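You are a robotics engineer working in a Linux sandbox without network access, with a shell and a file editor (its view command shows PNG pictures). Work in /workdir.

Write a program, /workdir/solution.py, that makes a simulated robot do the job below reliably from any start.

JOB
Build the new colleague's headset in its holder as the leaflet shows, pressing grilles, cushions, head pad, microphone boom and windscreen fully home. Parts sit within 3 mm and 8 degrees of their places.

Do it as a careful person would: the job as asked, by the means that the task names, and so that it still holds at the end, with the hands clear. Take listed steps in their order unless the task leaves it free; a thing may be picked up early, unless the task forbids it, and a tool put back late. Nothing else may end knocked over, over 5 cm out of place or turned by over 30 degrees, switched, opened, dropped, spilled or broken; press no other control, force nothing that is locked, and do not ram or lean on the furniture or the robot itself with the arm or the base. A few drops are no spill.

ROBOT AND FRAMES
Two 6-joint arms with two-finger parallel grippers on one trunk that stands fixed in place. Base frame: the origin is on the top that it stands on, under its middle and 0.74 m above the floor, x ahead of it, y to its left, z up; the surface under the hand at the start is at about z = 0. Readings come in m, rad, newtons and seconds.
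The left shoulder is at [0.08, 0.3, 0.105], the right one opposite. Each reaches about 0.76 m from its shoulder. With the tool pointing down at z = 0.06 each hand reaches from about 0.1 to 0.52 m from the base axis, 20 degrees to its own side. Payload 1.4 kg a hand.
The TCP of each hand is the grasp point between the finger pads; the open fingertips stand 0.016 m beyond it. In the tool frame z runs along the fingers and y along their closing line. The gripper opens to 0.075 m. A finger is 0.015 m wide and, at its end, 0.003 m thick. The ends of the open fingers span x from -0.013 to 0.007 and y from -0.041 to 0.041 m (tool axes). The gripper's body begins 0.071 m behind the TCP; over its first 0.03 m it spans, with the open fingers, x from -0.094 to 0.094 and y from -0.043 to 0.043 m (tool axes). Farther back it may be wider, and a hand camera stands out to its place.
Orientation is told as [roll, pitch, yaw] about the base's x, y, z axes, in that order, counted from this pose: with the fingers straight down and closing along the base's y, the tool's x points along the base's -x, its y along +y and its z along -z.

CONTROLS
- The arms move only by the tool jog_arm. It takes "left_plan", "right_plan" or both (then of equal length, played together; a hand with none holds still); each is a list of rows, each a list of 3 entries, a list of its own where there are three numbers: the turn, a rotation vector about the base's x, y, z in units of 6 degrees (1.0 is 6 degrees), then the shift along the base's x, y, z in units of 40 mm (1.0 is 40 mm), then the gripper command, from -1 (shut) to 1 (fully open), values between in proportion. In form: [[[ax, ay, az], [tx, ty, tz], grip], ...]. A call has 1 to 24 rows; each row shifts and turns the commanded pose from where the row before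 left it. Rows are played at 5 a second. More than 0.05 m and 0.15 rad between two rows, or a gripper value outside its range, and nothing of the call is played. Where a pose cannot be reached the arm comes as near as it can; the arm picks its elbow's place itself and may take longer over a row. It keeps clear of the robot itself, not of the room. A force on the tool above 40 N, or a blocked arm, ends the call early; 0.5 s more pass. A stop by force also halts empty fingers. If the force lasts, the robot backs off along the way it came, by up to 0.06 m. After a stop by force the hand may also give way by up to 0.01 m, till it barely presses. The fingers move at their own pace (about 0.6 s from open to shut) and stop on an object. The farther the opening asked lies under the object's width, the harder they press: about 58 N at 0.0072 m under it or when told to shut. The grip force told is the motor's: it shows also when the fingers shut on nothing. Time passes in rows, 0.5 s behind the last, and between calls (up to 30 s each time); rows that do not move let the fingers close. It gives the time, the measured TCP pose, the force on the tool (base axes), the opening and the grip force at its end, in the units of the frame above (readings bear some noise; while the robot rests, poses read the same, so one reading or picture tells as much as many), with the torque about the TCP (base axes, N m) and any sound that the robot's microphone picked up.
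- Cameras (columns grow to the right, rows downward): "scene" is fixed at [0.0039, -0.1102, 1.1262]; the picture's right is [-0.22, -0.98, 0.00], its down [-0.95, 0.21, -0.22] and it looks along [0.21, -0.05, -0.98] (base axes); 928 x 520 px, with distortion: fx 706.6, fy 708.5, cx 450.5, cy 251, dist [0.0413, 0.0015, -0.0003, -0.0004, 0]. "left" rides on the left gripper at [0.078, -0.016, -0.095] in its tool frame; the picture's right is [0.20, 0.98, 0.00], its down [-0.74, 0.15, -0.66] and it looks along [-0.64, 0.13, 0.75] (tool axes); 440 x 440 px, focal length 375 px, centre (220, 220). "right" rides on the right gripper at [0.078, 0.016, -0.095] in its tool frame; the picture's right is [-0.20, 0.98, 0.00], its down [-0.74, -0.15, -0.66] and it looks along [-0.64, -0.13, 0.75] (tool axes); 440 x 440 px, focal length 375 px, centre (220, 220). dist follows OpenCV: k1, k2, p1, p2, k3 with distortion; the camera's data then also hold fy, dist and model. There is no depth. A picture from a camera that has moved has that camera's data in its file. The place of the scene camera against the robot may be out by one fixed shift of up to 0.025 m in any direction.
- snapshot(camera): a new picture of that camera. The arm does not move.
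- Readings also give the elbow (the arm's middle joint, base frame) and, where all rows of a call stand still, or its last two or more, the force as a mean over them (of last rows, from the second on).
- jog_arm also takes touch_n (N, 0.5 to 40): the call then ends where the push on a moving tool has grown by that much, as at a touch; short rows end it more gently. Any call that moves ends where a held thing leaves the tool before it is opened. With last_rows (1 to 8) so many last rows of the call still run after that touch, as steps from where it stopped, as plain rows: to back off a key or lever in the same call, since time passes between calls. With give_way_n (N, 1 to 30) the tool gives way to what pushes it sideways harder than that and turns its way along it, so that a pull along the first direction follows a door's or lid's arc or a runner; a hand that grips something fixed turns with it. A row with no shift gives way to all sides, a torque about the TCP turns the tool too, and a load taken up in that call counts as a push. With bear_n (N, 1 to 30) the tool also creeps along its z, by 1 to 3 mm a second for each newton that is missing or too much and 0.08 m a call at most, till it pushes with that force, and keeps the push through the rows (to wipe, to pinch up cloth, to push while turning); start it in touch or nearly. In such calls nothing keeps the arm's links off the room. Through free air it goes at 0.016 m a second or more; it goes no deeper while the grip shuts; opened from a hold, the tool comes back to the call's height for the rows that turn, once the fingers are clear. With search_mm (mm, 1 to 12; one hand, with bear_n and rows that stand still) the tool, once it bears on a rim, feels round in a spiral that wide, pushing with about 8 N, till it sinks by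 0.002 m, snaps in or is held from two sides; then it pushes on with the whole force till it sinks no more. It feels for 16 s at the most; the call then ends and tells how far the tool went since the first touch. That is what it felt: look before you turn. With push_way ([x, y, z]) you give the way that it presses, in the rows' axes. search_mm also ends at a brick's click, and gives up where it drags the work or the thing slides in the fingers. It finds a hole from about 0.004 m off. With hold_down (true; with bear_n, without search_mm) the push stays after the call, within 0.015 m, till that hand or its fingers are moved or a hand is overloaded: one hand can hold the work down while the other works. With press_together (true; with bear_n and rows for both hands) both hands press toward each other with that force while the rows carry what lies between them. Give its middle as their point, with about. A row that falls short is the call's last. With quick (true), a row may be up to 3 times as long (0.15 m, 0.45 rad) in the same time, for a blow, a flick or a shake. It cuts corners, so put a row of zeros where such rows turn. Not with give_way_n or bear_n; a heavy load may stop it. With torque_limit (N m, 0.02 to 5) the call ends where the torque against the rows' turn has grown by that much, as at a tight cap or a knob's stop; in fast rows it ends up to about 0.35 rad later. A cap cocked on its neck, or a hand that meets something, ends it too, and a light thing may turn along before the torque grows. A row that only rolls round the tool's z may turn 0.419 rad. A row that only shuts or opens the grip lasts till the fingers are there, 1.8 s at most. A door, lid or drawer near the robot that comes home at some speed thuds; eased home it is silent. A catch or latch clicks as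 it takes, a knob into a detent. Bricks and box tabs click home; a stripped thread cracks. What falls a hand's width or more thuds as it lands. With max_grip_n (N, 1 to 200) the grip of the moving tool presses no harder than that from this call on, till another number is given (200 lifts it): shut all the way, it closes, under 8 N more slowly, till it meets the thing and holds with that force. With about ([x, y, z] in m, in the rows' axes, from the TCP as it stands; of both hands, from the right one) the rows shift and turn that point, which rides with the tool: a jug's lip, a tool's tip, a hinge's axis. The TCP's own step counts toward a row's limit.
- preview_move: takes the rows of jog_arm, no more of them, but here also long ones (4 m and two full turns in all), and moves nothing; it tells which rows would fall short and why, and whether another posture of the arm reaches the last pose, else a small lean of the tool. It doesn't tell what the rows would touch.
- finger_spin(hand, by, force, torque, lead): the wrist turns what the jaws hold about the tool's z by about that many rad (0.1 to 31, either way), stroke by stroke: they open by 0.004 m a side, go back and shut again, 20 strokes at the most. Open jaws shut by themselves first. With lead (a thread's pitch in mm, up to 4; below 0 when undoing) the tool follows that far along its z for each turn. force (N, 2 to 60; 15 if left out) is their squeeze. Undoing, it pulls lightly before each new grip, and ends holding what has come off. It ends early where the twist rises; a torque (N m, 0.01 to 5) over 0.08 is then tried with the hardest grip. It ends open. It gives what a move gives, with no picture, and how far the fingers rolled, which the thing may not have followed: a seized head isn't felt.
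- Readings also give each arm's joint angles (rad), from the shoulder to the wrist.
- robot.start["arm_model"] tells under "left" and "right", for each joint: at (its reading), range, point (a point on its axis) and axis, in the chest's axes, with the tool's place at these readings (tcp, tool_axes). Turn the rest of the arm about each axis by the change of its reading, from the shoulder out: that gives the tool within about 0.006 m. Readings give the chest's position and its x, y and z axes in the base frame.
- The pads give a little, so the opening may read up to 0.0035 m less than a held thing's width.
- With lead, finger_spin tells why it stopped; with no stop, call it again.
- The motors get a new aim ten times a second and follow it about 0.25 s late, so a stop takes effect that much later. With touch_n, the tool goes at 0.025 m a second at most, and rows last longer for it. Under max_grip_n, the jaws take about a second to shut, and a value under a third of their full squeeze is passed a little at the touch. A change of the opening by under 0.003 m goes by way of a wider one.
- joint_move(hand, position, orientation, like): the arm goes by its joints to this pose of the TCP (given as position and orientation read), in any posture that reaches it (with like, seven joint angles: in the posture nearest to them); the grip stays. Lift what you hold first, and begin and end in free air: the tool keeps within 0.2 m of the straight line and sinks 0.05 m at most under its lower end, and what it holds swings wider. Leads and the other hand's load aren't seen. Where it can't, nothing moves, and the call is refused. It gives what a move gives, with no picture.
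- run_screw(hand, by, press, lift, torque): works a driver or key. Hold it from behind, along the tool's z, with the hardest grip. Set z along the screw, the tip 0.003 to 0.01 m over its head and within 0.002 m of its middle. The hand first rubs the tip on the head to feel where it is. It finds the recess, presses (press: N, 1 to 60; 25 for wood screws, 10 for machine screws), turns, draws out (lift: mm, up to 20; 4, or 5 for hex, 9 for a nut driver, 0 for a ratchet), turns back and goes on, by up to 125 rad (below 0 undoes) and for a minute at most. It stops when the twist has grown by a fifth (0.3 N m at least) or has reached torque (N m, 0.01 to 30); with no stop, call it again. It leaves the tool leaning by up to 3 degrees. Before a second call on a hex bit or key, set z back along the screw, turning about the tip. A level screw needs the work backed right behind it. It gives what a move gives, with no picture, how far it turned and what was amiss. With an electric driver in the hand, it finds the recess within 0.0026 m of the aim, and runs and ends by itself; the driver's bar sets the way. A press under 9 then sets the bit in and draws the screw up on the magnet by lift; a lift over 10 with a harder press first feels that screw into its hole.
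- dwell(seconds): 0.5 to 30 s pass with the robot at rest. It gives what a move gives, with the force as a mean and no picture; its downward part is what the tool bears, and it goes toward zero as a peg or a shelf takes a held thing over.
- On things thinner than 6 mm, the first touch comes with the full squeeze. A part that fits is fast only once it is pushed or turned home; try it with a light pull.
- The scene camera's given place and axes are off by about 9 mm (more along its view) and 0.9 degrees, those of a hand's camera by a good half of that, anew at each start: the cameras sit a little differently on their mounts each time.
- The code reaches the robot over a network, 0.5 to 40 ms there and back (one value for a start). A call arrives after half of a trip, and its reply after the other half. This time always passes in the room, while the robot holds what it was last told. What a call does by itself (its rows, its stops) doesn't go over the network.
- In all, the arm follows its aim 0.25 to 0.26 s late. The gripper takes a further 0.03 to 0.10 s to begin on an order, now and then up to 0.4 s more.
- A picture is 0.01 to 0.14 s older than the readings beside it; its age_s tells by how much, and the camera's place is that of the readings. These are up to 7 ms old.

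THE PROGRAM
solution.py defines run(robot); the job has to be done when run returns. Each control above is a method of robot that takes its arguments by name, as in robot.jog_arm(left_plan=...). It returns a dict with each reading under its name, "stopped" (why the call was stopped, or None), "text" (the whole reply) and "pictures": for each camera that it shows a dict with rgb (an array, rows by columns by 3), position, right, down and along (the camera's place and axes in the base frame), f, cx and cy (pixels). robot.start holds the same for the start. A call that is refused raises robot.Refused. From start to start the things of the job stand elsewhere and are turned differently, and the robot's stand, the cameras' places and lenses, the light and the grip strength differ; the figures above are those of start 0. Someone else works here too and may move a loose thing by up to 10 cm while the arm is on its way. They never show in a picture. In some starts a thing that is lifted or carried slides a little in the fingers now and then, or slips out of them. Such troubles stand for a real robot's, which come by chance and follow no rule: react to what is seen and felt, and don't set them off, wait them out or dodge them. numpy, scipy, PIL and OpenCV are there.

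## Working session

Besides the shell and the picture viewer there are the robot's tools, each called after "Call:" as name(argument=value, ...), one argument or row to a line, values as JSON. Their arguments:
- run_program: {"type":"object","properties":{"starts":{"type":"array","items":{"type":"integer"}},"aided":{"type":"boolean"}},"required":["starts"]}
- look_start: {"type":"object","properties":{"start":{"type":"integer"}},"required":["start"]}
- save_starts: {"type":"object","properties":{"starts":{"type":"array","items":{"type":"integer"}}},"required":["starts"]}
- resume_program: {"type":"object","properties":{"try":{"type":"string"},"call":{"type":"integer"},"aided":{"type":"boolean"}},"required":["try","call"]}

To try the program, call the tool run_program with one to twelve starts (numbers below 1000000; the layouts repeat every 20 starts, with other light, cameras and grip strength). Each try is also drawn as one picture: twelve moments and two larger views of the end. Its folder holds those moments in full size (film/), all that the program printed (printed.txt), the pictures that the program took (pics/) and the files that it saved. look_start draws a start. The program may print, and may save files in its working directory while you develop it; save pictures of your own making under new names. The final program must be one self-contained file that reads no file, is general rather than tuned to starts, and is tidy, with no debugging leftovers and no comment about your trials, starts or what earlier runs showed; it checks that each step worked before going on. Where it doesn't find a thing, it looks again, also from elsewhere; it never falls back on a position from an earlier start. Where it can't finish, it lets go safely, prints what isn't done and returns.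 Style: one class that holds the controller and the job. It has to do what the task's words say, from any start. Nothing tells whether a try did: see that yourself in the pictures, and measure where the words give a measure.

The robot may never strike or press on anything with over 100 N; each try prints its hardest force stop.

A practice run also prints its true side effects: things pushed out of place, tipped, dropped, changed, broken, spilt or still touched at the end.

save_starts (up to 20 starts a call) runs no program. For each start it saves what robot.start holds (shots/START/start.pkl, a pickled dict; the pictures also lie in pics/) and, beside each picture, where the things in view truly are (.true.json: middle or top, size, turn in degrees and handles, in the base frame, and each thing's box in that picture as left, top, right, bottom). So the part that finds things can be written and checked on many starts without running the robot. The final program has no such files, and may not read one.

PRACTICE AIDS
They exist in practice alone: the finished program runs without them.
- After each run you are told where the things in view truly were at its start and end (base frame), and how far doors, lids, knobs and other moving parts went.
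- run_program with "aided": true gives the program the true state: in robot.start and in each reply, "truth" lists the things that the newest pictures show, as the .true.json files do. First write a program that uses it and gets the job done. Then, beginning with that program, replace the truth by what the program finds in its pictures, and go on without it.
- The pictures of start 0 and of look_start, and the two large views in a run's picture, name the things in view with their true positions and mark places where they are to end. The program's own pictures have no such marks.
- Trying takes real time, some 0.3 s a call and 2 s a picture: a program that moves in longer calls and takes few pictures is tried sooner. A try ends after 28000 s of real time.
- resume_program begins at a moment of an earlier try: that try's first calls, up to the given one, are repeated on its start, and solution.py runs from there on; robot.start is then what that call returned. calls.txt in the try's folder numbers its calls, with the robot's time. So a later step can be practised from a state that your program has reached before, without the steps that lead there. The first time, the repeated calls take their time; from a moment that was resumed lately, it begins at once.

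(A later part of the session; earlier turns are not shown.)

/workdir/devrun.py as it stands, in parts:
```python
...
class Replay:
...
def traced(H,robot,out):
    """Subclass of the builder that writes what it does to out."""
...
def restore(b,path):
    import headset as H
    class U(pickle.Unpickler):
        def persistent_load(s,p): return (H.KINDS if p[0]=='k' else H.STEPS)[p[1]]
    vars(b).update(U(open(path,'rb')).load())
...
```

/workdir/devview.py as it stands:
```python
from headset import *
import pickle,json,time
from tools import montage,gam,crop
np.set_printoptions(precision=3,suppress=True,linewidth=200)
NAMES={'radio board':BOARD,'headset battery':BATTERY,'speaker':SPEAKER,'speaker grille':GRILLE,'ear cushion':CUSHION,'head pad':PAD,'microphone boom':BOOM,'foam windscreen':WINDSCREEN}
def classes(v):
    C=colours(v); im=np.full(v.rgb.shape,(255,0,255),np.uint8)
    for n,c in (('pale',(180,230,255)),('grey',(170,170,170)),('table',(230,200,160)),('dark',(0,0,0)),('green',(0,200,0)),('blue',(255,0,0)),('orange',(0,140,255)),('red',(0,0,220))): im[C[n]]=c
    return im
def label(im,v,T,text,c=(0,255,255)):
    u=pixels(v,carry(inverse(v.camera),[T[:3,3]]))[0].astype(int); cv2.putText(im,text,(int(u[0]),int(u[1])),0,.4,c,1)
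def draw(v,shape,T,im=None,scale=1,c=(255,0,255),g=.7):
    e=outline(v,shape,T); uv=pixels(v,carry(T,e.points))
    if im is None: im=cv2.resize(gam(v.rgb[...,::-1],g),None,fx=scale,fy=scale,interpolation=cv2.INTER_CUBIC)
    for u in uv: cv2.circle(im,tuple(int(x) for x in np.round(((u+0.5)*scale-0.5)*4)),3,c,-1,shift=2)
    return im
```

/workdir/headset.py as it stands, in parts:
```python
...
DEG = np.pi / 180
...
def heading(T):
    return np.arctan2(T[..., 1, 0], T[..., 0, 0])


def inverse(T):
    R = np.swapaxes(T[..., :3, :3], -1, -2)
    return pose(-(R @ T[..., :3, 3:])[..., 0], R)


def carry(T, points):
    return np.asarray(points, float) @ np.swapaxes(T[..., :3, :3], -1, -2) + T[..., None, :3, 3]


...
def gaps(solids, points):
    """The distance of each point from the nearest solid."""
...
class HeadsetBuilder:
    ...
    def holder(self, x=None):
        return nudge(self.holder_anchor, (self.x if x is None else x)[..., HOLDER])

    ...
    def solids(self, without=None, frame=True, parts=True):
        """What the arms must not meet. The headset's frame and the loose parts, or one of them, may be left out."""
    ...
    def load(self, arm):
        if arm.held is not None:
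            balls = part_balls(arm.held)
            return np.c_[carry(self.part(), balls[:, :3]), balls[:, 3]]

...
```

```bash
cd /workdir && cat src/2_shapes.py | sed -n 130,326p
```

```text
    raised = np.outer(4 * np.cos(TILTS) + 6 * abs(np.sin(TILTS)) - 4, UP)
    grips = pose((pinch + raised) * MM) @ spun(2, np.radians(sides))[:, None] @ spun(1, -TILTS) @ DOWN @ pose(-PADS)
    return Record(name=name, size=size, shape=shape, marks=marks, grips=grips.reshape(-1, 4, 4), width=width * MM,
                  caught=np.array([width - 5, width + 1.5]) * MM, wide=min(width + 22, 75) * MM,
                  ajar=(1.12 * width + 1.1) * MM, pinch=np.array(pinch) * MM, hull=np.vstack([p.points for p in shape]),
                  yaws=np.radians(yaws), spins=spun(0 if lying else 2, np.radians(spins)), lying=lying,
                  round=size[0] == size[1], rest=size[2] / 2 * lying, nose=size * (lying / 2, 0, 0),
                  middle=pose((0, 0, size[2] / 2 * (not lying))), hover=(size[2] + 0.03) * UP,
                  core=pose((pinch[0] * MM, 0, 0) if lying else (0, 0, size[2] / 2)))


ANY_TURN, HALF_TURN, ANY_ROLL = range(0, 360, 10), (0, 180), range(-60, 61, 10)
BOARD = part_kind(
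    "radio board", (24, 16, 11),
    [piece(box((-12, 12), (-8, 8), (0, 2)), "green", 1),
     piece(box((-7.35, 7.35), (-5.75, 5.75), (2, 10.6)), "green", 1),
     piece(box((-7.35, 7.35), (-5.75, 5.75), (10.6,)), "light", 2, (UP, 0.1)),
     piece(box((-12, 12), (-8, 8), (0,)), "any", 2, (-UP, 0.1))],
    [("green", ring(4, 8)), ("table", ring(24))], (-2, 0, 10), 12, range(0, 180, 20), HALF_TURN)
BATTERY = part_kind(
    "battery", (25, 13, 11), [piece(rounded_box((-12.5, 12.5), (-6.5, 6.5), (0, 11), 1.5), "blue", 1)],
    [("blue", ring(4, 7)), ("table", ring(24))], (-2, 0, 10), 13, range(0, 180, 20), HALF_TURN)
SPEAKER = part_kind(
    "speaker", (36, 36, 11),
    [piece(lathe([(18, .9), (18, 9.3), (17.5, 11)]), "any", 1),
     piece(ring(15.6, 11.2, count=48), "orange", 2, (UP, 0.1)),
     piece(ring(17.2, count=48), "any", 2, (-UP, 0.1))],
    [("orange", np.r_[ring(6, 11), ring(12, 11)]), ("not orange", ring(20, 11)), ("table", ring(31))],
    (0, 0, 10), 36, spins=ANY_TURN)
GRILLE = part_kind(
    "grille", (51, 51, 10), grille_shape(),
    [("grey", ring(20, 10)), ("table", ring(37)), ("thing", ring(8, 10)), ("not orange", ring(8, 10))],
    (0, 0, 7.5), 51, range(0, 60, 15), ANY_TURN)
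CUSHION = part_kind(
    "cushion", (58, 58, 26),
    [piece(lathe([(28.7, 0), (29, 4), (29, 18), (28.3, 22), (25.7, 25), (22, 26)]), "dark", 1),
     piece(ring(26, count=48), "any", 2, (-UP, 0.2))],
    [("dark", ring(22, 20)), ("table", ring(47)), ("not dark", ring(36))], (0, 0, 14), 58, spins=ANY_TURN)
PAD = part_kind(
    "head pad", (52, 23, 24),
    [piece(box((-25.6, 25.6), (0, 11.5), (21.5, 24)), "any", 2),
     piece(box((-25.6, 25.6), (8.4, 11.5), (1, 24)), "any", 2),
     piece(box((-25.6, 25.6), (0, 11.5), (24,)), "any", 3, (UP, 0.1)),
     piece(rounded_box((-26, 26), (-11.5, 2.5), (0, 23.6), 3.6), "red", 2)],
    [("red", line((-20, 20), -6, 22)), ("not red", line((-20, 20), 6, 24)), ("thing", line((-20, 20), 6, 24)),
     ("table", np.r_[line((-24, 24), (-30, 30), 0), box((-42, 42), (-8, 8), (0,))])],
    (0, 0, 13), 23, ANY_TURN, sides=HALF_TURN)
BOOM = part_kind(
    "microphone boom", (129, 12, 12),
    [piece(lathe([(1.7, 50.4), (1.7, 61.3), (0.6, 63.7)], axis=0, sides=16), "warm", 1),
     piece(lathe([(3.8, 22.4), (5.9, 26.2), (5.9, 50.4)], axis=0, sides=24), "dark", 2),
     piece(lathe([(3.1, -43.3), (3.1, 22.4)], axis=0, sides=16), "warm", 2),
     piece(lathe([(4.1, -66.4), (6, -64), (6, -46.3), (4, -43.3)], axis=0, sides=24), "warm", 2)],
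    [("dark", line((29, 47), 0, 0)), ("table", line((-60, 50), (-17, 17), -3)), ("near thing", line((-60, 10), 0, 0)),
     ("not dark", line((-60, -44), 0, 2)), ("table", box((-78, 76), (-4, 4), (-3,)))],
    (34, 0, 0.5), 12, range(0, 360, 5), ANY_ROLL, HALF_TURN, lying=True)
WINDSCREEN = part_kind(
    "windscreen", (30, 23, 23),
    [piece(lathe([(3.2, -15), (6.8, -13), (9.4, -10), (10.8, -6), (11.2, -1), (10.8, 5), (10.5, 10), (8.8, 14.2)],
                 axis=0, sides=32), "orange", 1),
     piece(lathe([(6, 14.2)], axis=0, sides=24), "dark", 2, ((1, 0, 0), 0.25))],
    [("orange", ring(6, 2)), ("not orange", ring(20)), ("table", ring(29, -8))],
    (0, 0, -2), 22.5, range(0, 360, 30), ANY_ROLL, HALF_TURN, lying=True)
KINDS = (BOARD, BATTERY, SPEAKER, GRILLE, CUSHION, PAD, BOOM, WINDSCREEN)

# What tells a part however it lies: its tint, and the colours at points on it with the way that these face
# (None: every way).
BOARD.tint, BOARD.faces = "green", [("green", ring(3, 5), None)]
BATTERY.tint, BATTERY.faces = "blue", [
    ("blue", line((-8, 8), 0, 5.5), None), ("not plain", line((-8, 8), 0, 11), UP), ("plain", line((-8, 8), 0, 0), -UP),
    *[("plain", line((-8, 8), 6.5 * k, 5.5), (0, k, 0)) for k in (-1, 1)]]
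SPEAKER.tint, SPEAKER.faces = "thing", [
    ("thing", ring(12, 5), None), ("orange", ring(10, 11), UP), ("not orange", ring(10), -UP)]
GRILLE.tint, GRILLE.faces = "thing", [
    ("thing", ring(18, 5), None), ("not orange", ring(8, 5), None),
    ("not dark", ring(21, 10), UP), ("not dark", ring(22), -UP)]
CUSHION.tint, CUSHION.faces = "dark", [("dark", ring(20, 18), None)]
PAD.tint, PAD.faces = "by red", [
    ("red", line((-20, 20), -11.5, 12), (0, -1, 0)), ("not red", line((-20, 20), 11.5, 12), (0, 1, 0)),
    ("red", line((-20, 20), -5, 24), UP), ("not red", line((-20, 20), 6, 24), UP), ("red", line((-20, 20), -5, 0), -UP)]
BOOM.tint, BOOM.faces = "dark", [("dark", line((29, 47), 0, 0), None), ("not dark", line((-60, -48), 0, 0), None)]
WINDSCREEN.tint, WINDSCREEN.faces = "orange", [("orange", line((-8, 8), 0, 0), None)]


def slant(kind, T):
    """By how much a part at T is tipped from the way it should lie."""
    return np.arccos(np.clip(np.hypot(T[..., 0, 0], T[..., 1, 0]) if kind.lying else T[..., 2, 2], -1, 1))


def lies_flat(kind, T):
    return slant(kind, T) < 0.2 and abs(T[2, 3] - kind.rest) < 0.008


def grips_anyhow(kind, T):
    """For each way in which the fingers may close on a part that lies anyhow at T: its width, the grips and their cost,
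    which is low for a deep, upright grip from which the hand can turn the part right."""
    ways = np.roll(ring(1, count=24), int(kind.lying), 1) if kind.round or kind.lying else np.r_[np.eye(3), -np.eye(3)]
    heights, tilts = np.arange(0, 0.007, 0.002), np.radians(np.arange(-48, 49, 6))
    for way in ways[abs(ways @ T[2, :3]) < 0.6]:
        x, y, z = T[:3, :3] @ way
        level = pose((T @ kind.core)[:3, 3]) @ spun(2, np.arctan2(-x, y)) @ spun(0, np.arcsin(z))
        tools = level @ pose(np.outer(heights, UP))[:, None] @ spun(1, tilts) @ DOWN @ pose(-PADS)
        after = slant(kind, spun(1, tilts)[:, None, None] @ DOWN @ inverse(tools) @ T).min(0)
        cost = 2 * after + 1 + tools[..., 2, 2] + 50 * heights[:, None] + abs(z)
        width = kind.width if kind.round or kind.lying else kind.size @ abs(way)
        yield width, (inverse(T) @ tools).reshape(-1, 4, 4), cost.ravel()


def build_step(kind, place, stroke, forces, poke=None, yaw=0, way=-UP, lean=45, leeway=20, wobble=0):
    """place, yaw: a part's seat in the holder's frame; stroke, way: how far and which way it goes in; forces: the
    pushes (N) to try in turn; lean: how far the hand may lean there; leeway: how far the part may have slid in the
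    fingers; wobble: by how much a stuck part is rocked. Parts that snap in have a poke: where on them the
    fingertips can press, and how far apart."""
    x, y, z = np.array(place) * MM
    return Record(kind=kind, seat=flat(x, y, yaw * DEG, z), stroke=stroke * MM, way=np.array(way, float), forces=forces,
                  snaps=poke is not None, poke=poke and np.array(poke) * MM, lean=lean * DEG, leeway=leeway * MM,
                  wobble=wobble * DEG)


GENTLY, FIRMLY, PATIENTLY = (0, 2, 4), (0, 3, 6, 9, 12, 15, 18, 21), (0, 3, 5, *[7] * 5, *[10] * 6)
STEPS = [build_step(BOARD, (0, CUP, 34), 3, GENTLY, yaw=90, lean=12, leeway=3),
         build_step(BATTERY, (0, -CUP, 34), 3, GENTLY, yaw=90, lean=12, leeway=3),
         *[build_step(SPEAKER, (0, y, 46), 4, GENTLY, lean=26) for y in (CUP, -CUP)],
         *[build_step(GRILLE, (0, y, 50), 7, FIRMLY, (0, 0, 10, 6)) for y in (CUP, -CUP)],
         *[build_step(CUSHION, (0, y, 44.3), 16, FIRMLY, (0, 0, 26, 42)) for y in (CUP, -CUP)],
         build_step(PAD, (147.2, 0, 32), 19.5, FIRMLY, (0, 5, 24, 4), yaw=-90),
         build_step(BOOM, (-97.2, CUP, 37), 13.5, FIRMLY, (-71, 0, -4, 2), way=(1, 0, 0), lean=62),
         build_step(WINDSCREEN, (-159, CUP, 37), 20, PATIENTLY, (-19, 0, -4, 2), way=(1, 0, 0), wobble=4.5)]


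# ---------------------------------------------------------------- room taken by things

def solid(T, size, rounding=0.0):
    """A box around T whose upright edges are rounded."""
    return Record(back=inverse(T), half=np.array(size) / 2 - (rounding, rounding, 0), rounding=rounding)


TRUNK = [solid(pose(), (0.11, 0.11, 0.16), 0.055), solid(pose((-0.04, 0, 0.3)), (0.14, 0.07, 0.5))]
FOOT_PLATE = np.array([80, 205, 6])

# The headset's frame in detail, in the holder's frame: walls, posts and floors of the cups, the socket and the band.
FRAME_SOLIDS = [solid(T @ pose((x * MM, 0, 0)), np.multiply(size, MM), rounding * MM) for side in (-1, 1)
                for x, size, rounding, angles in ((23.9, (3.2, 9, 100), 0, range(0, 360, 20)),
                                                  (0, (66, 66, 74), 33, [0]),
                                                  (27, (3.6, 10, 88), 0, range(0, 360, 20)),
                                                  (20, (5, 5, 100), 0, range(45, 360, 90)))
                for T in flat(0, side * CUP * MM, np.radians(angles))]
FRAME_SOLIDS += [solid(pose((-0.036, CUP * MM, 0)), (0.022, 0.015, 0.087))]
FRAME_SOLIDS += [solid(flat(*(a + b) / 2, np.arctan2(*(b - a)[::-1])), (np.linalg.norm(b - a), 0.005, 0.103))
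                 for a, b in zip(BAND * MM, BAND[1:] * MM)]


def part_solid(kind, T):
    return solid(T @ kind.middle, kind.size, kind.size[0] / 2 * kind.round)


def gaps(solids, points):
    """The distance of each point from the nearest solid."""
    least = np.full(points.shape[:-1], 1.0)
    for s in solids:
        x, y, z = np.moveaxis(abs(points @ s.back[:3, :3].T + s.back[:3, 3]) - s.half, -1, 0)
        side = np.hypot(np.maximum(x, 0), np.maximum(y, 0)) + np.minimum(np.maximum(x, y), 0) - s.rounding
        least = np.minimum(least, np.hypot(np.maximum(side, 0), np.maximum(z, 0)) + np.minimum(np.maximum(side, z), 0))
    return least


def hand_balls(side, opening):
    """Balls (x, y, z, radius) in the tool's frame: those of the fingers, and those of the rest of the hand."""
    rows = ((4.5, -4.5, 2, 14.5, 1.5), (4.5, -10, 3, 9, 2), (4, -15, 4, 3, 2.4), (3.5, -20, 4, -4, 2.8),
            (3, -25, 5, -11, 3.4), (2, -31, 4, -18, 4.6), (2, -36, 5, -26, 6), (1, -45, 4, -35, 8),
            (0, -56, 4, -45, 10))
    finger = np.array([(x, radius + opening / 2 / MM, z, radius) for front, back, count, z, thick in rows
                       for x, radius in np.linspace((front, thick), (back, max(1.5, thick / 2)), count)]) * MM
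    body = [(x, y, -78, 22) for x in (-78, -44, -10) for y in (-24, 24)]
    body += [(78, 16 * side, -95, 27), (35, 8 * side, -112, 14), (-44, 0, -120, 40), (-44, 0, -165, 40)]
    return np.r_[finger, finger * (1, -1, 1, 1)], np.array(body) * MM


def link_balls(points):
    """Balls along an arm's links, from the foot to the wrist, given the points on its joints' axes."""
    shares = ((-0.7, 0), (0, 0.2, 0.4, 0.6, 0.8), (0, 0.25, 0.5, 0.75), (0, 1))
    centres = [points[..., a, :] * (1 - t) + points[..., a + 1, :] * t for a, ts in enumerate(shares) for t in ts]
    return np.stack(centres, -2), np.array([42, 48, 52, 35, 35, 35, 40, 50, 45, 42, 42, 45, 42]) * MM


def arm_balls(model, side, q):
    """Centres and radii of the balls that make up a whole arm, the fingers as one."""
    state, body = forward(model, q), np.r_[hand_balls(side, 0)[1], [(-0.015, 0, -0.025, 0.05)]]
    links, radii = link_balls(state.points)
    return np.r_[links, carry(state.tool, body[:, :3])], np.r_[radii, body[:, 3]]


def part_balls(kind):
    radius = kind.size[1:].min() / 2
    spans = [np.linspace(-1, 1, int(np.ceil(half / radius))) * (half - radius) for half in kind.size / 2]
    centres = carry(kind.middle, box(*spans))
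    return np.c_[centres, np.full(len(centres), radius)]
```

```bash
cd /workdir && grep -n "LEAFLET\|leaflet" src/*.py | cut -c1-220; cat atlib.py; ls runs/048_start83/*.state | head -20; grep -i leaflet runs/048_start83/printed.txt; python3 - <<'E'
import json
t=json.load(open([__import__('glob').glob('/workdir/shots/3/pics/*scene*.true.json')][0][0]))
for k in (t if isinstance(t,list) else t.get('things',t)):
    print(k if not isinstance(k,dict) else {a:b for a,b in k.items() if a!='box'})
E
```

```text
src/1_geometry.py:1:"""Builds the headset in its holder, step by step as the leaflet shows."""
src/2_shapes.py:110:# The leaflet's frame has its origin at the middle of its lower edge; x points behind it.
src/2_shapes.py:111:LEAFLET_FACE = spun(1, 30 * DEG)
src/2_shapes.py:112:LEAFLET_SHAPE = [piece(carry(LEAFLET_FACE, box((0, 2), (-210, 210), (0, 305))), "any", 1)]
src/2_shapes.py:113:LEAFLET_MARKS = [(colour, carry(LEAFLET_FACE, box((0,), ys, zs))) for colour, ys, zs in (
src/2_shapes.py:116:LEAFLET_MARKS.append(("table", box((-18,), (-200, -175, -150, -125, 125, 150, 175, 200), (0,))))
src/4_control.py:39:        self.holder_anchor = self.part_anchor = self.leaflet = self.scene_eye = None
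src/4_control.py:153:            foot, width = (flat(0.2, 0), 0.7) if self.leaflet is None else (self.leaflet, 0.44)
src/4_control.py:154:            found.append(solid(H @ foot @ LEAFLET_FACE @ pose((0.08, 0, 0.14)), (0.17, width, 0.34)))
src/5_seeing.py:61:        """The view with the robot, the holder and the leaflet blanked out too. The arms' foot plates count as table."""
src/5_seeing.py:63:        shape = PLATE_SHAPE + self.assembly() + ([] if self.leaflet is None else placed(LEAFLET_SHAPE, self.leaflet))
src/5_seeing.py:144:    def see_leaflet(self, view):
src/5_seeing.py:145:        """Finds the leaflet behind the holder, in the holder's frame."""
src/5_seeing.py:150:        fits = [free_fit(view, LEAFLET_SHAPE, T, spread((0.03, 0.03, 0.002), (0.01, 0.02, 0.1)), 10)
src/5_seeing.py:151:                for T, _ in peaks(places, match(view, LEAFLET_MARKS, places, 0.02, 0.85), 0.035)[:8]]
src/5_seeing.py:154:            self.leaflet = inverse(H) @ laid_flat(view, best.pose, 0)
src/5_seeing.py:199:        """Draws the arms back till the holder and the leaflet are found, and calibrates the arm that is to build."""
src/5_seeing.py:212:                if self.holder_anchor is not None and self.leaflet is None:
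src/5_seeing.py:213:                    self.see_leaflet(scene)
src/5_seeing.py:214:            if self.leaflet is not None:
from devrun import *
from devview import *
import headset as H, io, os
def at(run,call):
    R=Replay('runs/'+run); b=traced(H,R,io.StringIO())(R); restore(b,f'runs/{run}/at{call}.state'); R.calls=R.all[:call]; return b
if __name__=='__main__':
    b=at('033_start29',68); arm=b.arms[0]
    v=b.look(arm); v=b.blank_known(v,arm)
    table = shows(v, "table", TABLE); seen=~np.isnan(table)
    sp=spot_parts(v,BATTERY,TABLE[seen],0.01); print([(T[:3,3],s) for T,s in sp])
    for T,s in sp[:2]:
        f=fit_part(v,BATTERY,T); print(f.support,f.score,f.shown,f.count)
    im=classes(v); im[v.hidden]//=2
    if os.path.exists('v/a.png'): os.remove('v/a.png')
    cv2.imwrite('v/a.png',np.hstack([gam(v.rgb.astype(np.uint8)[...,::-1].copy()),im]))
runs/048_start83/s0_54.state
runs/048_start83/s0_88.state
runs/048_start83/s1_125.state
runs/048_start83/s2_163.state
runs/048_start83/s3_204.state
runs/048_start83/s4_241.state
runs/048_start83/s5_273.state
runs/048_start83/s6_309.state
{'name': 'radio board', 'centre': [0.293, 0.061, 0.006], 'size': [0.024, 0.016, 0.011], 'yaw': 81.0, 'tilt': 0, 'foot_top_z': [0.0, 0.011]}
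{'name': 'headset battery', 'centre': [0.22, -0.308, 0.006], 'size': [0.025, 0.013, 0.011], 'yaw': -114.0, 'tilt': 0, 'foot_top_z': [0.0, 0.011]}
{'name': 'speaker', 'centre': [0.201, 0.016, 0.006], 'size': [0.036, 0.036, 0.011], 'yaw': 159.0, 'tilt': 0, 'foot_top_z': [0.0, 0.011]}
{'name': 'speaker', 'centre': [0.624, -0.327, 0.006], 'size': [0.036, 0.036, 0.011], 'yaw': 98.0, 'tilt': 0, 'foot_top_z': [0.0, 0.011]}
{'name': 'speaker grille', 'centre': [0.225, -0.212, 0.005], 'size': [0.051, 0.051, 0.01], 'yaw': -178.0, 'tilt': 0, 'foot_top_z': [0.0, 0.01]}
{'name': 'ear cushion', 'centre': [0.287, 0.214, 0.013], 'size': [0.058, 0.058, 0.026], 'yaw': -88.0, 'tilt': 0, 'foot_top_z': [0.0, 0.026]}
{'name': 'speaker grille', 'centre': [0.274, -0.344, 0.005], 'size': [0.051, 0.051, 0.01], 'yaw': -103.0, 'tilt': 0, 'foot_top_z': [0.0, 0.01]}
{'name': 'ear cushion', 'centre': [0.566, -0.244, 0.013], 'size': [0.058, 0.058, 0.026], 'yaw': -96.0, 'tilt': 0, 'foot_top_z': [0.0, 0.026]}
{'name': 'head pad', 'centre': [0.462, -0.276, 0.012], 'size': [0.052, 0.023, 0.024], 'yaw': -79.0, 'tilt': 0, 'foot_top_z': [0.0, 0.024]}
{'name': 'microphone boom', 'centre': [0.099, 0.11, 0.006], 'size': [0.012, 0.012, 0.129], 'yaw': 72.0, 'tilt': 90, 'foot_top_z': [-0.002, 0.013]}
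{'name': 'foam windscreen', 'centre': [0.719, -0.221, 0.011], 'size': [0.023, 0.023, 0.03], 'yaw': 6.0, 'tilt': 90, 'foot_top_z': [-0.004, 0.026]}
{'name': 'headset frame', 'centre': [0.378, -0.117, 0.041], 'size': [0.165, 0.202, 0.022], 'yaw': -45.0, 'tilt': 0, 'foot_top_z': [0.03, 0.052]}
{'name': 'leaflet', 'centre': [0.565, 0.043, 0.133], 'size': [0.42, 0.193, 0.265], 'yaw': -44.0, 'tilt': 0, 'foot_top_z': [0.0, 0.265]}
```

```bash
cd /workdir && cat src/4_control.py
```

```text
# ---------------------------------------------------------------- the controller and the job

OPEN = 0.075
FRICTION = np.array([5, 10, 9, 6, 6, 7]) * 1e-3  # rad by which each joint trails its aim
STIFFNESS = np.array([80, 80, 80, 10, 10, 10])  # N m per rad
JOINT_SETS = np.arange(1, 64)[:, None] >> np.arange(6) & 1
PARKED = np.array([-1.0, -0.45, 1.9, 1.25, np.pi / 2, 0])
LOOKOUTS = np.array([PARKED, [-1.6, -0.2, 1.6, 1.25, np.pi / 2, -1.9], [0.2, -0.4, 1.5, 1.5, 1.75, -1.9]])

# Where along the holder a hand looks to calibrate itself, from how far, how far rolled (degrees) and how wide open.
CALIBRATION_VIEWS = ((0.05, 0.27, 0, OPEN), (0.03, 0.2, -70, 0.02), (0.03, 0.2, 70, 0.045), (0.01, 0.15, 0, OPEN))

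# The estimate holds for each arm its joints' offsets, their sag per metre of lever, their wander from posture to
# posture, their backlash since the last move and a nudge of its camera; then nudges of the holder and the part at hand.
OFFSET, SAG, WANDER, BACKLASH, MOUNT = np.arange(30).reshape(5, 6)
HOLDER, PART = 60 + np.arange(12).reshape(2, 6)
ARM_DOUBT = np.r_[[25] * 6, [0, 20, 20, 50, 50, 50], [2.5] * 6, [2.5, 1, 1, 1.3, 1.5, 1.5], [5] * 3, [10] * 3] * 1e-3

CELL = 0.004
TABLE_GRID = (260, 420)
TABLE = box(*[(np.arange(count) - first) * CELL for count, first in zip(TABLE_GRID, (40, 210))], (0,))


def row(step, opening):
    """A row of a plan, in the robot's units."""
    return [list(step[3:] / (6 * DEG)), list(step[:3] / 0.04), 2 * opening / OPEN - 1]


class HeadsetBuilder:
    """Finds the holder and the parts, calibrates the arms by what their cameras see, and builds the headset."""

    def __init__(self, robot):
        self.robot, self.reading = robot, robot.start
        self.arms = [self.new_arm("left", -1, 0), self.new_arm("right", 1, 30)]
        self.x = np.zeros(72)
        self.P = np.diag(np.r_[ARM_DOUBT, ARM_DOUBT, np.zeros(12)] ** 2)
        self.holder_anchor = self.part_anchor = self.leaflet = self.scene_eye = None
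        self.loose, self.mounted, self.tried, self.dropped = [], [], [], {}
        self.snaps = self.pops = 0
        self.bare, self.odds = np.zeros(len(TABLE), bool), np.ones(len(TABLE))
        self.random = np.random.default_rng(0)

    def new_arm(self, name, side, first):
        eye = Rotation.from_matrix([[-0.2018 * side, -0.7395, -0.6422], [0.9794, -0.1524 * side, -0.1323 * side],
                                    [0, -0.6557, 0.755]]).as_matrix()
        arm = Record(name=name, side=side, first=first, eye=pose((0.078, 0.016 * side, -0.095), eye), grip=OPEN,
                     model=arm_model(self.reading["arm_model"][name], self.reading["chest position"]),
                     held=None, caught=None, calibrated=False, lag=0.7 * FRICTION, barred=[])
        arm.aim, arm.parked = self.joints(arm), arm_balls(arm.model, side, PARKED)
        return arm

    # ------------------------------------------------------------ where things are

    def joints(self, arm):
        return np.array(self.reading[arm.name + "_joint angles"])[JOINTS]

    def width(self, arm):
        return self.reading[arm.name + "_gripper_width"]

    def holds(self, arm):
        return arm.caught[0] < self.width(arm) < arm.caught[1]

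    def other(self, arm):
        return self.arms[arm is self.arms[0]]

    def bend(self, arm, q, x):
        """By how much the joints truly stand beyond their readings."""
        own = x[..., arm.first:]
        lever = forward(arm.model, q).jacobian[..., 2, :]
        return own[..., OFFSET] + own[..., WANDER] + own[..., BACKLASH] + own[..., SAG] * lever

    def tool(self, arm, x=None):
        q = self.joints(arm)
        read = pose(self.reading[arm.name + "_position"],
                    Rotation.from_euler("xyz", self.reading[arm.name + "_orientation"]).as_matrix()) @ DOWN
        bent = q + self.bend(arm, q, self.x if x is None else x)
        return nudge(read, step_between(forward(arm.model, q).tool, forward(arm.model, bent).tool))

    def eye(self, arm, x):
        return nudge(arm.eye, x[..., arm.first + MOUNT])

    def camera(self, arm, x):
        return self.tool(arm, x) @ self.eye(arm, x)

    def holder(self, x=None):
        return nudge(self.holder_anchor, (self.x if x is None else x)[..., HOLDER])

    def part(self, x=None):
        """The pose of the part at hand: in the tool's frame while it is held, else in the base frame."""
        return nudge(self.part_anchor, (self.x if x is None else x)[..., PART])

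    def solve(self, arm, T):
        """The joint readings that truly put the tool at T, and their room to the limits."""
        q, room = backward(arm.model, T, self.x[arm.first + OFFSET])
        return q + self.x[arm.first + OFFSET] - self.bend(arm, q, self.x), room

    def forget(self, states, doubt):
        self.x[states], self.P[states], self.P[:, states] = 0, 0, 0
        self.P[np.ix_(states, states)] = doubt

    def loosen(self, states, doubt):
        self.P[np.ix_(states, states)] += doubt

    def expect(self, pose_of, blur):
        """A pose that follows from the estimate, how it changes with it, and its covariance with blur added."""
        poses = pose_of(self.x + 1e-5 * np.eye(len(self.x) + 1, len(self.x), -1))
        slope = step_between(poses[0], poses[1:]).T / 1e-5
        return Record(pose=poses[0], slope=slope, doubt=slope @ self.P @ slope.T + blur)

    def learn(self, view, shape, seen_as, states, slack, least=0.25, starts=None, lead=0.0):
        """Fits a shape that should stand at seen_as(x) in the camera's frame, and corrects the estimate by it.
        Where it fits poorly, it is sought farther around, as if these states had changed (by the covariance slack).
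        least: the support that a fit needs; lead: by how much more support than usual a farther fit must win."""
        blur = edge_doubt(view, shape, seen_as(self.x))
        expected, tight = self.expect(seen_as, blur), self.P.copy()
        found = best_fit(view, shape, expected.pose, expected.doubt, [expected.pose], 4)
        if found.support < 0.52 or starts is not None:
            self.loosen(states, slack)
            wide = self.expect(seen_as, blur)
            starts = shifted(wide.pose, AROUND) if starts is None else starts
            other = best_fit(view, shape, wide.pose, wide.doubt, starts, 7)
            needed = max(found.support + 0.03 + lead + 7 / (other.count + 8), least + 0.05)
            if other.support > needed and other.count > 0.6 * found.count:
                expected, found = wide, other
            else:
                self.P = tight
        if found.support < least:
            return False
        before = self.x.copy()
        for _ in range(2):
            gain = self.P @ expected.slope.T @ np.linalg.inv(expected.doubt)
            self.x = before + gain @ (step_between(expected.pose, found.pose) + expected.slope @ (self.x - before))
            doubt, expected = expected.doubt, self.expect(seen_as, blur)
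        self.P -= gain @ (doubt - np.linalg.inv(np.linalg.inv(doubt) + found.information)) @ gain.T
        return True

    # ------------------------------------------------------------ keeping clear

    def solids(self, without=None, frame=True, parts=True):
        """What the arms must not meet. The headset's frame and the loose parts, or one of them, may be left out."""
        found = TRUNK + [solid(flat(*arm.model.point[0, :2]), FOOT_PLATE * MM) for arm in self.arms]
        found += [part_solid(p.kind, p.pose) for p in self.loose if parts and p is not without and p.sure]
        if self.holder_anchor is not None:
            H = self.holder()
            found.append(solid(H @ pose((0.0668, 0, 0)), (0.205, 0.2, 0.06)))
            found += [solid(H @ pose((0.066, y, 0)), (0.03, 0.05, 0.016)) for y in (-0.1, 0.1)]
            found += [part_solid(s.kind, H @ s.seat) for s in self.mounted]
            if frame:
                found += [solid(H @ pose((0.063, 0, 0.041)), (0.185, 0.166, 0.022), 0.03),
                          solid(H @ pose((-0.036, CUP * MM, 0.037)), (0.022, 0.015, 0.014))]
            foot, width = (flat(0.2, 0), 0.7) if self.leaflet is None else (self.leaflet, 0.44)
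            found.append(solid(H @ foot @ LEAFLET_FACE @ pose((0.08, 0, 0.14)), (0.17, width, 0.34)))
        return found

    def clearance(self, arm, q, opening, solids, floor, load=None):
        """For rows of joint readings, with the other arm parked: the least room (m) around the arm, its fingers
        and their load, and the height of the fingers and the load over the floor."""
        state = forward(arm.model, q + self.bend(arm, q, self.x))
        fingers, body = hand_balls(arm.side, opening)
        fingers = fingers if load is None else np.r_[fingers, load]
        hand = np.r_[fingers, body]
        centres, (links, link_radii) = carry(state.tool, hand[:, :3]), link_balls(state.points)
        own = np.linalg.norm(centres[:, :, None] - links[:, None, :6], axis=-1) - hand[:, 3:] - link_radii[:6]
        centres, radii = np.concatenate([centres, links[:, 5:]], 1), np.r_[hand[:, 3], link_radii[5:]]
        heights = centres[..., 2] - radii
        radii[len(fingers):] += 0.008
        others, other_radii = self.other(arm).parked
        apart = np.linalg.norm(centres[:, len(fingers):, None] - others, axis=-1)
        apart -= radii[len(fingers):, None] + other_radii
        room = np.min([(gaps(solids, centres) - radii).min(1), own.min((1, 2)) - 0.008, apart.min((1, 2)) - 0.02,
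                       gaps(TRUNK, links[:, 7:9]).min(1) - 0.08, heights[:, len(fingers):].min(1) - 0.007], 0)
        return room, heights[:, :len(fingers)].min(1) - floor

    def load(self, arm):
        if arm.held is not None:
            balls = part_balls(arm.held)
            return np.c_[carry(self.part(), balls[:, :3]), balls[:, 3]]

    def rate(self, arm, T, opening, solids, floor=0.001, load=None):
        """The cost of tool poses: low where joints and hand have room, infinite where they can't be taken."""
        q, play = self.solve(arm, T.reshape(-1, 4, 4))
        cost, ok = np.full(len(q), np.inf), play > 0.04
        if ok.any():
            room, height = self.clearance(arm, q[ok], opening, solids, floor, load)
            crowded = np.clip(1 - room / 0.012, 0, 1) ** 2 + 0.5 * np.clip(1 - play[ok] / 0.2, 0, 1) ** 2
            cost[ok] = np.where((room > 0.001) & (height > 0), crowded, np.inf)
        failed = sum(np.exp(-np.square((q - posture) / 0.2).sum(1)) for posture in arm.barred)
        return (cost + np.where(failed < 1.3, failed, np.inf)).reshape(T.shape[:-2])

    def effort(self, arm, T):
        return np.linalg.norm((self.solve(arm, T)[0] - self.joints(arm)) * (1, 1, 1, 0.6, 0.6, 0.4), axis=-1)

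    def route(self, arm, goal, room):
        """Joint postures that lead to a goal with this much room, less only toward the ends; or None."""
        ends = np.array([self.joints(arm), goal])
        tools = forward(arm.model, ends).tool
        lifted, play = backward(arm.model, np.vstack([shifted(tools, z * UP) for z in (0.02, 0.045, 0.08, 0.13)]))
        share = self.random.uniform(-0.1, 1.1, (30, 1))
        vias = np.tile(PARKED, (30, 1)) + self.random.normal(0, 0.25, (30, 6))
        vias[:, [0, 5]] = (ends[0] * (1 - share) + ends[1] * share)[:, [0, 5]]
        nodes = np.vstack([ends, lifted[play > 0.02], np.clip(vias, *(arm.model.limits + (0.05, -0.05)).T)])
        lengths = np.linalg.norm((nodes[:, None] - nodes) * (1, 1, 1, 0.6, 0.6, 0.4), axis=-1) + 0.02
        solids, load, opening = self.solids(), self.load(arm), max(self.width(arm), arm.grip)

        def margin(q):
            return np.minimum(*self.clearance(arm, q, opening, solids, 0.02, load))

        def blocked(a, b):
            q = np.linspace(nodes[a], nodes[b], 2 + int(lengths[a, b] / 0.03))
            allowed = at_ends - 0.002 + 0.2 * distance(forward(arm.model, q).tool[:, None], tools)
            return (margin(q) < np.minimum(allowed.min(1), room)).any()

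        at_ends, refusals = margin(ends), 0
        while refusals < 4:
            total, toward = dijkstra(lengths, indices=1, return_predecessors=True)
            if not np.isfinite(total[0]):
                break
            path = [0]
            while path[-1] != 1:
                path.append(toward[path[-1]])
            legs = list(zip(path, path[1:]))
            cut = [leg for leg in legs if blocked(*leg)]
            if not cut:
                cut, refusals = [legs[i] for i in self.refused_leg(arm, nodes[path])], refusals + 1
            if not cut:
                return list(nodes[path])
            for a, b in cut:
                lengths[a, b] = lengths[b, a] = np.inf

    def refused_leg(self, arm, postures):
        """Asks the robot whether it can go through these postures. Lists the first leg that it can't, if any."""
        count = max(24 // (len(postures) - 1), 1)
        q = np.vstack([np.linspace(a, b, count + 1)[1:] for a, b in zip(postures, postures[1:])])[:24]
        tools = forward(arm.model, np.vstack([arm.aim, q])).tool
        rows = [row(s, arm.grip) for s in step_between(tools[:-1], tools[1:])]
        reply = self.robot.preview_move(**{arm.name + "_plan": rows})
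        return [(int(number) - 1) // count for number in re.findall(r"fall short: row (\d+)", reply["text"])]

    # ------------------------------------------------------------ moving

    def listen(self, reply):
        """Counts the catches that snap in and those that pop out again."""
        self.snaps += reply.get("heard", "").count("snap")
        self.pops += reply.get("heard", "").count("pop")

    def play(self, arm, aims, touching=False, **options):
        """Leads the aims of an arm's joints through these values, a row each. False if it was stopped.
        Raises InterruptedError if the held part leaves the fingers."""
        path = forward(arm.model, np.vstack([arm.aim, aims])).tool
        rows, before, whole = [], self.joints(arm), True
        for s in step_between(path[:-1], path[1:]):
            count = 1 + int(max(np.linalg.norm(s[:3]) / 0.045, np.linalg.norm(s[3:]) / 0.14))
            rows += [row(s / count, arm.grip)] * count
        while rows and whole:
            self.reading = self.robot.jog_arm(**{arm.name + "_plan": rows[:24]}, **options)
            whole = not self.reading["stopped"] and not any("out of reach" in key for key in self.reading)
            self.listen(self.reading)
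            rows = rows[24:]
        q = self.joints(arm)
        if not whole and not self.reading["stopped"]:
            arm.barred.append(aims[-1])
        arm.aim = np.array(aims[-1]) if whole else q
        free = np.linalg.norm(self.reading[arm.name + "_ft_force"]) < 4 or (abs(arm.aim - q) < 4 * FRICTION).all()
        if free and not touching:
            arm.aim = q + np.clip(arm.aim - q, -1.5 * FRICTION, 1.5 * FRICTION)
        kept, wander = np.exp(-np.linalg.norm(q - before) / 1.5), arm.first + WANDER
        self.x[wander] *= kept
        self.P[wander] *= kept
        self.P[:, wander] *= kept
        self.P[wander, wander] += (1 - kept ** 2) * ARM_DOUBT[WANDER] ** 2
        self.forget(arm.first + BACKLASH, np.diag(ARM_DOUBT[BACKLASH] ** 2))
        if arm.held is not None and (not self.holds(arm) or "left the tool" in str(self.reading["stopped"])):
            raise InterruptedError(arm)
        return whole

    def follow(self, arm, postures, speed=1.0):
        """Moves smoothly through joint postures."""
        q = np.vstack([np.linspace(a, b, 30) for a, b in zip(postures, postures[1:])])
        tools = forward(arm.model, q).tool
        steps = step_between(tools[:-1], tools[1:])
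        needs = [np.linalg.norm(steps[:, :3], axis=1) / 0.028, np.linalg.norm(steps[:, 3:], axis=1) / 0.09,
                 abs(np.diff(q, axis=0)).max(1) / 0.1]
        rows = np.r_[0, np.cumsum(np.max(needs, 0))] / speed
        t = np.linspace(0, 1, 3 + int(rows[-1]))[1:]
        aims = np.stack([np.interp(rows[-1] * t * t * (3 - 2 * t), rows, angles) for angles in q.T], -1)
        aims += FRICTION * np.clip((postures[-1] - postures[-2]) / 0.01, -1, 1)
        return self.play(arm, np.r_[aims, aims[-1:]])

    def move(self, arm, goal):
        """Takes an arm by a clear way to a posture, or very near it if its own body is in the way. Else False."""
        if self.clearance(arm, self.joints(arm)[None], self.width(arm), self.solids(), 0)[0][0] < -0.002:
            self.lift(arm)
        postures = self.route(arm, goal, 0.022) or self.route(arm, goal, 0.012)
        if postures is None and self.tool(arm)[2, 3] < 0.1 and self.lift(arm):
            postures = self.route(arm, goal, 0.012)
        return postures is not None and (self.follow(arm, postures, 1.0 if arm.held is None else 0.7)
                                         or not self.reading["stopped"] and abs(self.joints(arm) - goal).max() < 0.08)

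    def travel(self, arm, T):
        """Takes the tool to T, with the other arm out of the way. False if it doesn't get there."""
        self.park(self.other(arm))
        goal, play = self.solve(arm, T)
        return play > 0 and self.move(arm, goal)

    def park(self, arm):
        if not any(abs(self.joints(arm) - PARKED).max() < 0.1 or self.move(arm, PARKED) for _ in range(4)):
            raise RuntimeError(f"the {arm.name} arm finds no clear way back")

    def shift(self, arm, way):
        """A short, straight move that is taken up again where the robot breaks it off."""
        T = shifted(self.tool(arm), way)
        return any(self.steer(arm, T) for _ in range(3))

    def lift(self, arm):
        return self.shift(arm, 0.04 * (upward(self.tool(arm)) if arm.held is None else UP))

    def missing(self, arm, T):
        """The joint steps that bring the tool from where it is to T."""
        return self.solve(arm, T)[0] - self.solve(arm, self.tool(arm))[0]

    def steer(self, arm, T, pace=0.012):
        """A short, straight move to T, pace metres a row, that makes up for the joints' friction."""
        q, need = self.joints(arm), self.missing(arm, T)
        way = np.sign(need) * (abs(need) > 0.002)
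        end = np.where(way == 0, arm.aim, way * np.maximum(way * (q + need) + FRICTION, way * (arm.aim + 0.7 * need)))
        count = 1 + int(max(distance(self.tool(arm), T) / pace, abs(need).max() / 0.07))
        return self.play(arm, end - np.r_[np.linspace(1, 0, count + 1)[1:], 0][:, None] * need * abs(way))

    def trim(self, arm, T, point, way, across, along):
        """Moves those joints that best bring a point of the tool to where it is at T. A joint that sticks can't
        make small steps, so it backs away and comes anew. True if the point lies within the tolerances already."""
        q, now = self.joints(arm), self.tool(arm)
        J = forward(arm.model, q).jacobian
        J[:3] += np.cross(J[3:], now[:3, :3] @ point, axis=0)
        scale = np.diag([1 / across] * 3 + [1 / (0.018 + 10 * across)] * 3)
        scale[:3, :3] += np.outer(way, way) * (1 / along - 1 / across)
        error = scale @ step_between(now @ pose(point), T @ pose(point))
        if np.linalg.norm(error) < 1:
            return True
        A = scale @ J * JOINT_SETS[:, None]
        steps = np.linalg.solve(A.mT @ A + 400 * np.eye(6), A.mT @ error[:, None])
        best = (((error[:, None] - A @ steps) ** 2).sum((1, 2)) + ((0.002 * A) ** 2).sum((1, 2))).argmin()
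        moved, side = JOINT_SETS[best], np.where(way @ J[:3] < -0.03, -1, 1)
        end = np.where(moved, q + steps[best, :, 0] + side * arm.lag, arm.aim)
        back = end - moved * side * (2 * FRICTION + 0.008)
        if self.play(arm, [back, back, back, end, end], touching=True):
            arm.lag += 0.4 * moved * (np.clip(side * (end - self.joints(arm)), 0, 1.5 * FRICTION) - arm.lag)
        return False

    def set_grip(self, arm, opening, **options):
        arm.grip = float(np.clip(opening, 0, OPEN))
        self.play(arm, [arm.aim] * 3, touching=True, **options)

    def press(self, arm, T, point, force):
        """Moves toward T and lets a point of the tool push with this force against what holds it back."""
        q, need, lever = self.joints(arm), self.missing(arm, T), self.tool(arm)[:3, :3] @ point
        need = need + forward(arm.model, q).jacobian.T @ np.r_[force, np.cross(lever, force)] / STIFFNESS
        end = np.where(abs(need) > 0.003, q + need + np.sign(need) * FRICTION, arm.aim)
        rows = 3 + int(abs(end - arm.aim).max() / 0.02)
        return self.play(arm, np.r_[np.linspace(arm.aim, end, rows)[1:], [end]], touching=True)

    def relax(self, arm):
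        """Takes the push off the tool."""
        self.play(arm, np.linspace(arm.aim, self.joints(arm), 4)[1:], touching=True)

    def feel_table(self, arm):
        """Lets the open fingertips touch the table and corrects the estimate. False if they meet something else."""
        corners = TIPS + box((-0.006, 0.006), (self.width(arm) / 2 + 0.001) * np.array([-1, 1]), (0,))
        tip = corners[carry(self.tool(arm), corners)[:, 2].argmin()]
        self.press(arm, shifted(self.tool(arm), -(carry(self.tool(arm), [tip])[0, 2] + 0.003) * UP), tip, -1.5 * UP)
        expected = self.expect(lambda x: self.tool(arm, x) @ pose(tip), spread(0.0004, 0))
        height, slope, doubt = expected.pose[2, 3] + 0.0005, expected.slope[2], expected.doubt[2, 2]
        if height < 0.006:
            gain = self.P @ slope / doubt
            self.x -= gain * height
            self.P -= np.outer(gain, gain) * doubt
        self.relax(arm)
        return height < 0.006
```

```bash
cd /workdir && sed -n 100,129p src/2_shapes.py; cat > /tmp/l83.py <<'E'
import sys; sys.path.insert(0,'/workdir')
from devrun import *
from devview import *
import headset as H, io, os
from headset import *
R=Replay('runs/048_start83'); b=traced(H,R,io.StringIO())(R); restore(b,'runs/048_start83/s6_309.state')
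Hh=b.holder(); print(Hh[:3,3],heading(Hh)/DEG)
print('leaflet',b.leaflet if b.leaflet is None else (b.leaflet[:3,3],heading(b.leaflet)/DEG))
p=np.array([0.287,0.214,0.012]); print(carry(inverse(Hh),[p]))
for s in b.solids(parts=False): print(round(float(gaps([s],p)),3),end=' ')
E
python3 /tmp/l83.py
```

```text
def line(xs, y, z):
    return box(np.linspace(*xs, 6), np.atleast_1d(y), (z,))


HOLDER_MARKS = [("pale", box((60, 90, 120), (-35, 0, 35), (30,))),
                ("dark", np.r_[ring(22, 46, (0, CUP, 0), 8), ring(22, 46, (0, -CUP, 0), 8)]),
                ("thing", line((-25, 155), (-90, 90), 30)), ("pale", box((-25, -10, 5, 20), (-8, 8), (30,))),
                ("near dark", np.c_[BAND, np.full(len(BAND), 42)]),
                ("not thing", np.r_[line((-25, 155), (-125, 125), 0), box((-65,), (-80, -40, 0, 80), (0,))])]

# The leaflet's frame has its origin at the middle of its lower edge; x points behind it.
LEAFLET_FACE = spun(1, 30 * DEG)
LEAFLET_SHAPE = [piece(carry(LEAFLET_FACE, box((0, 2), (-210, 210), (0, 305))), "any", 1)]
LEAFLET_MARKS = [(colour, carry(LEAFLET_FACE, box((0,), ys, zs))) for colour, ys, zs in (
    ("pale", np.linspace(-150, 150, 6), (20, 45, 100, 200)), ("pale", (-195,), (15, 40, 70, 110, 170, 240)),
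    ("pale", (195,), (15, 40, 70, 110, 170, 240)), ("not pale", (-228, 228), (10, 30, 60, 100, 150)))]
LEAFLET_MARKS.append(("table", box((-18,), (-200, -175, -150, -125, 125, 150, 175, 200), (0,))))


PADS, TIPS = np.array([0, 0, 0.012]), np.array([0, 0, 0.016])
RAKE_TILTS = np.radians([-30, 0, 20, 32, 42, 49, 54, 58, 61])
TILTS = np.radians([0, 8, -8, 16, -16, 24, -24, 31])


def part_kind(name, size, shape, marks, pinch, width, yaws=(0,), spins=(0,), sides=(0,), lying=False):
    """A kind of part. Its frame lies at the middle of its foot, or on its axis (x) where it lies on its side.
    marks: the colours that give it away; pinch: where the fingers' ends take it; width: how wide it is there;
    yaws: the turns that look different; spins: the turns about its axis that change nothing;
    sides: the turns of the hand from which it may be taken."""
    size = np.array(size) * MM
[ 0.337 -0.152 -0.   ] 45.205601592857874
leaflet None
[[0.225 0.294 0.012]]
0.303 0.315 0.187 0.452 0.201 0.396 0.222 0.318 0.397 0.315 0.394 0.308 0.387 0.231 0.344 -0.02 
```

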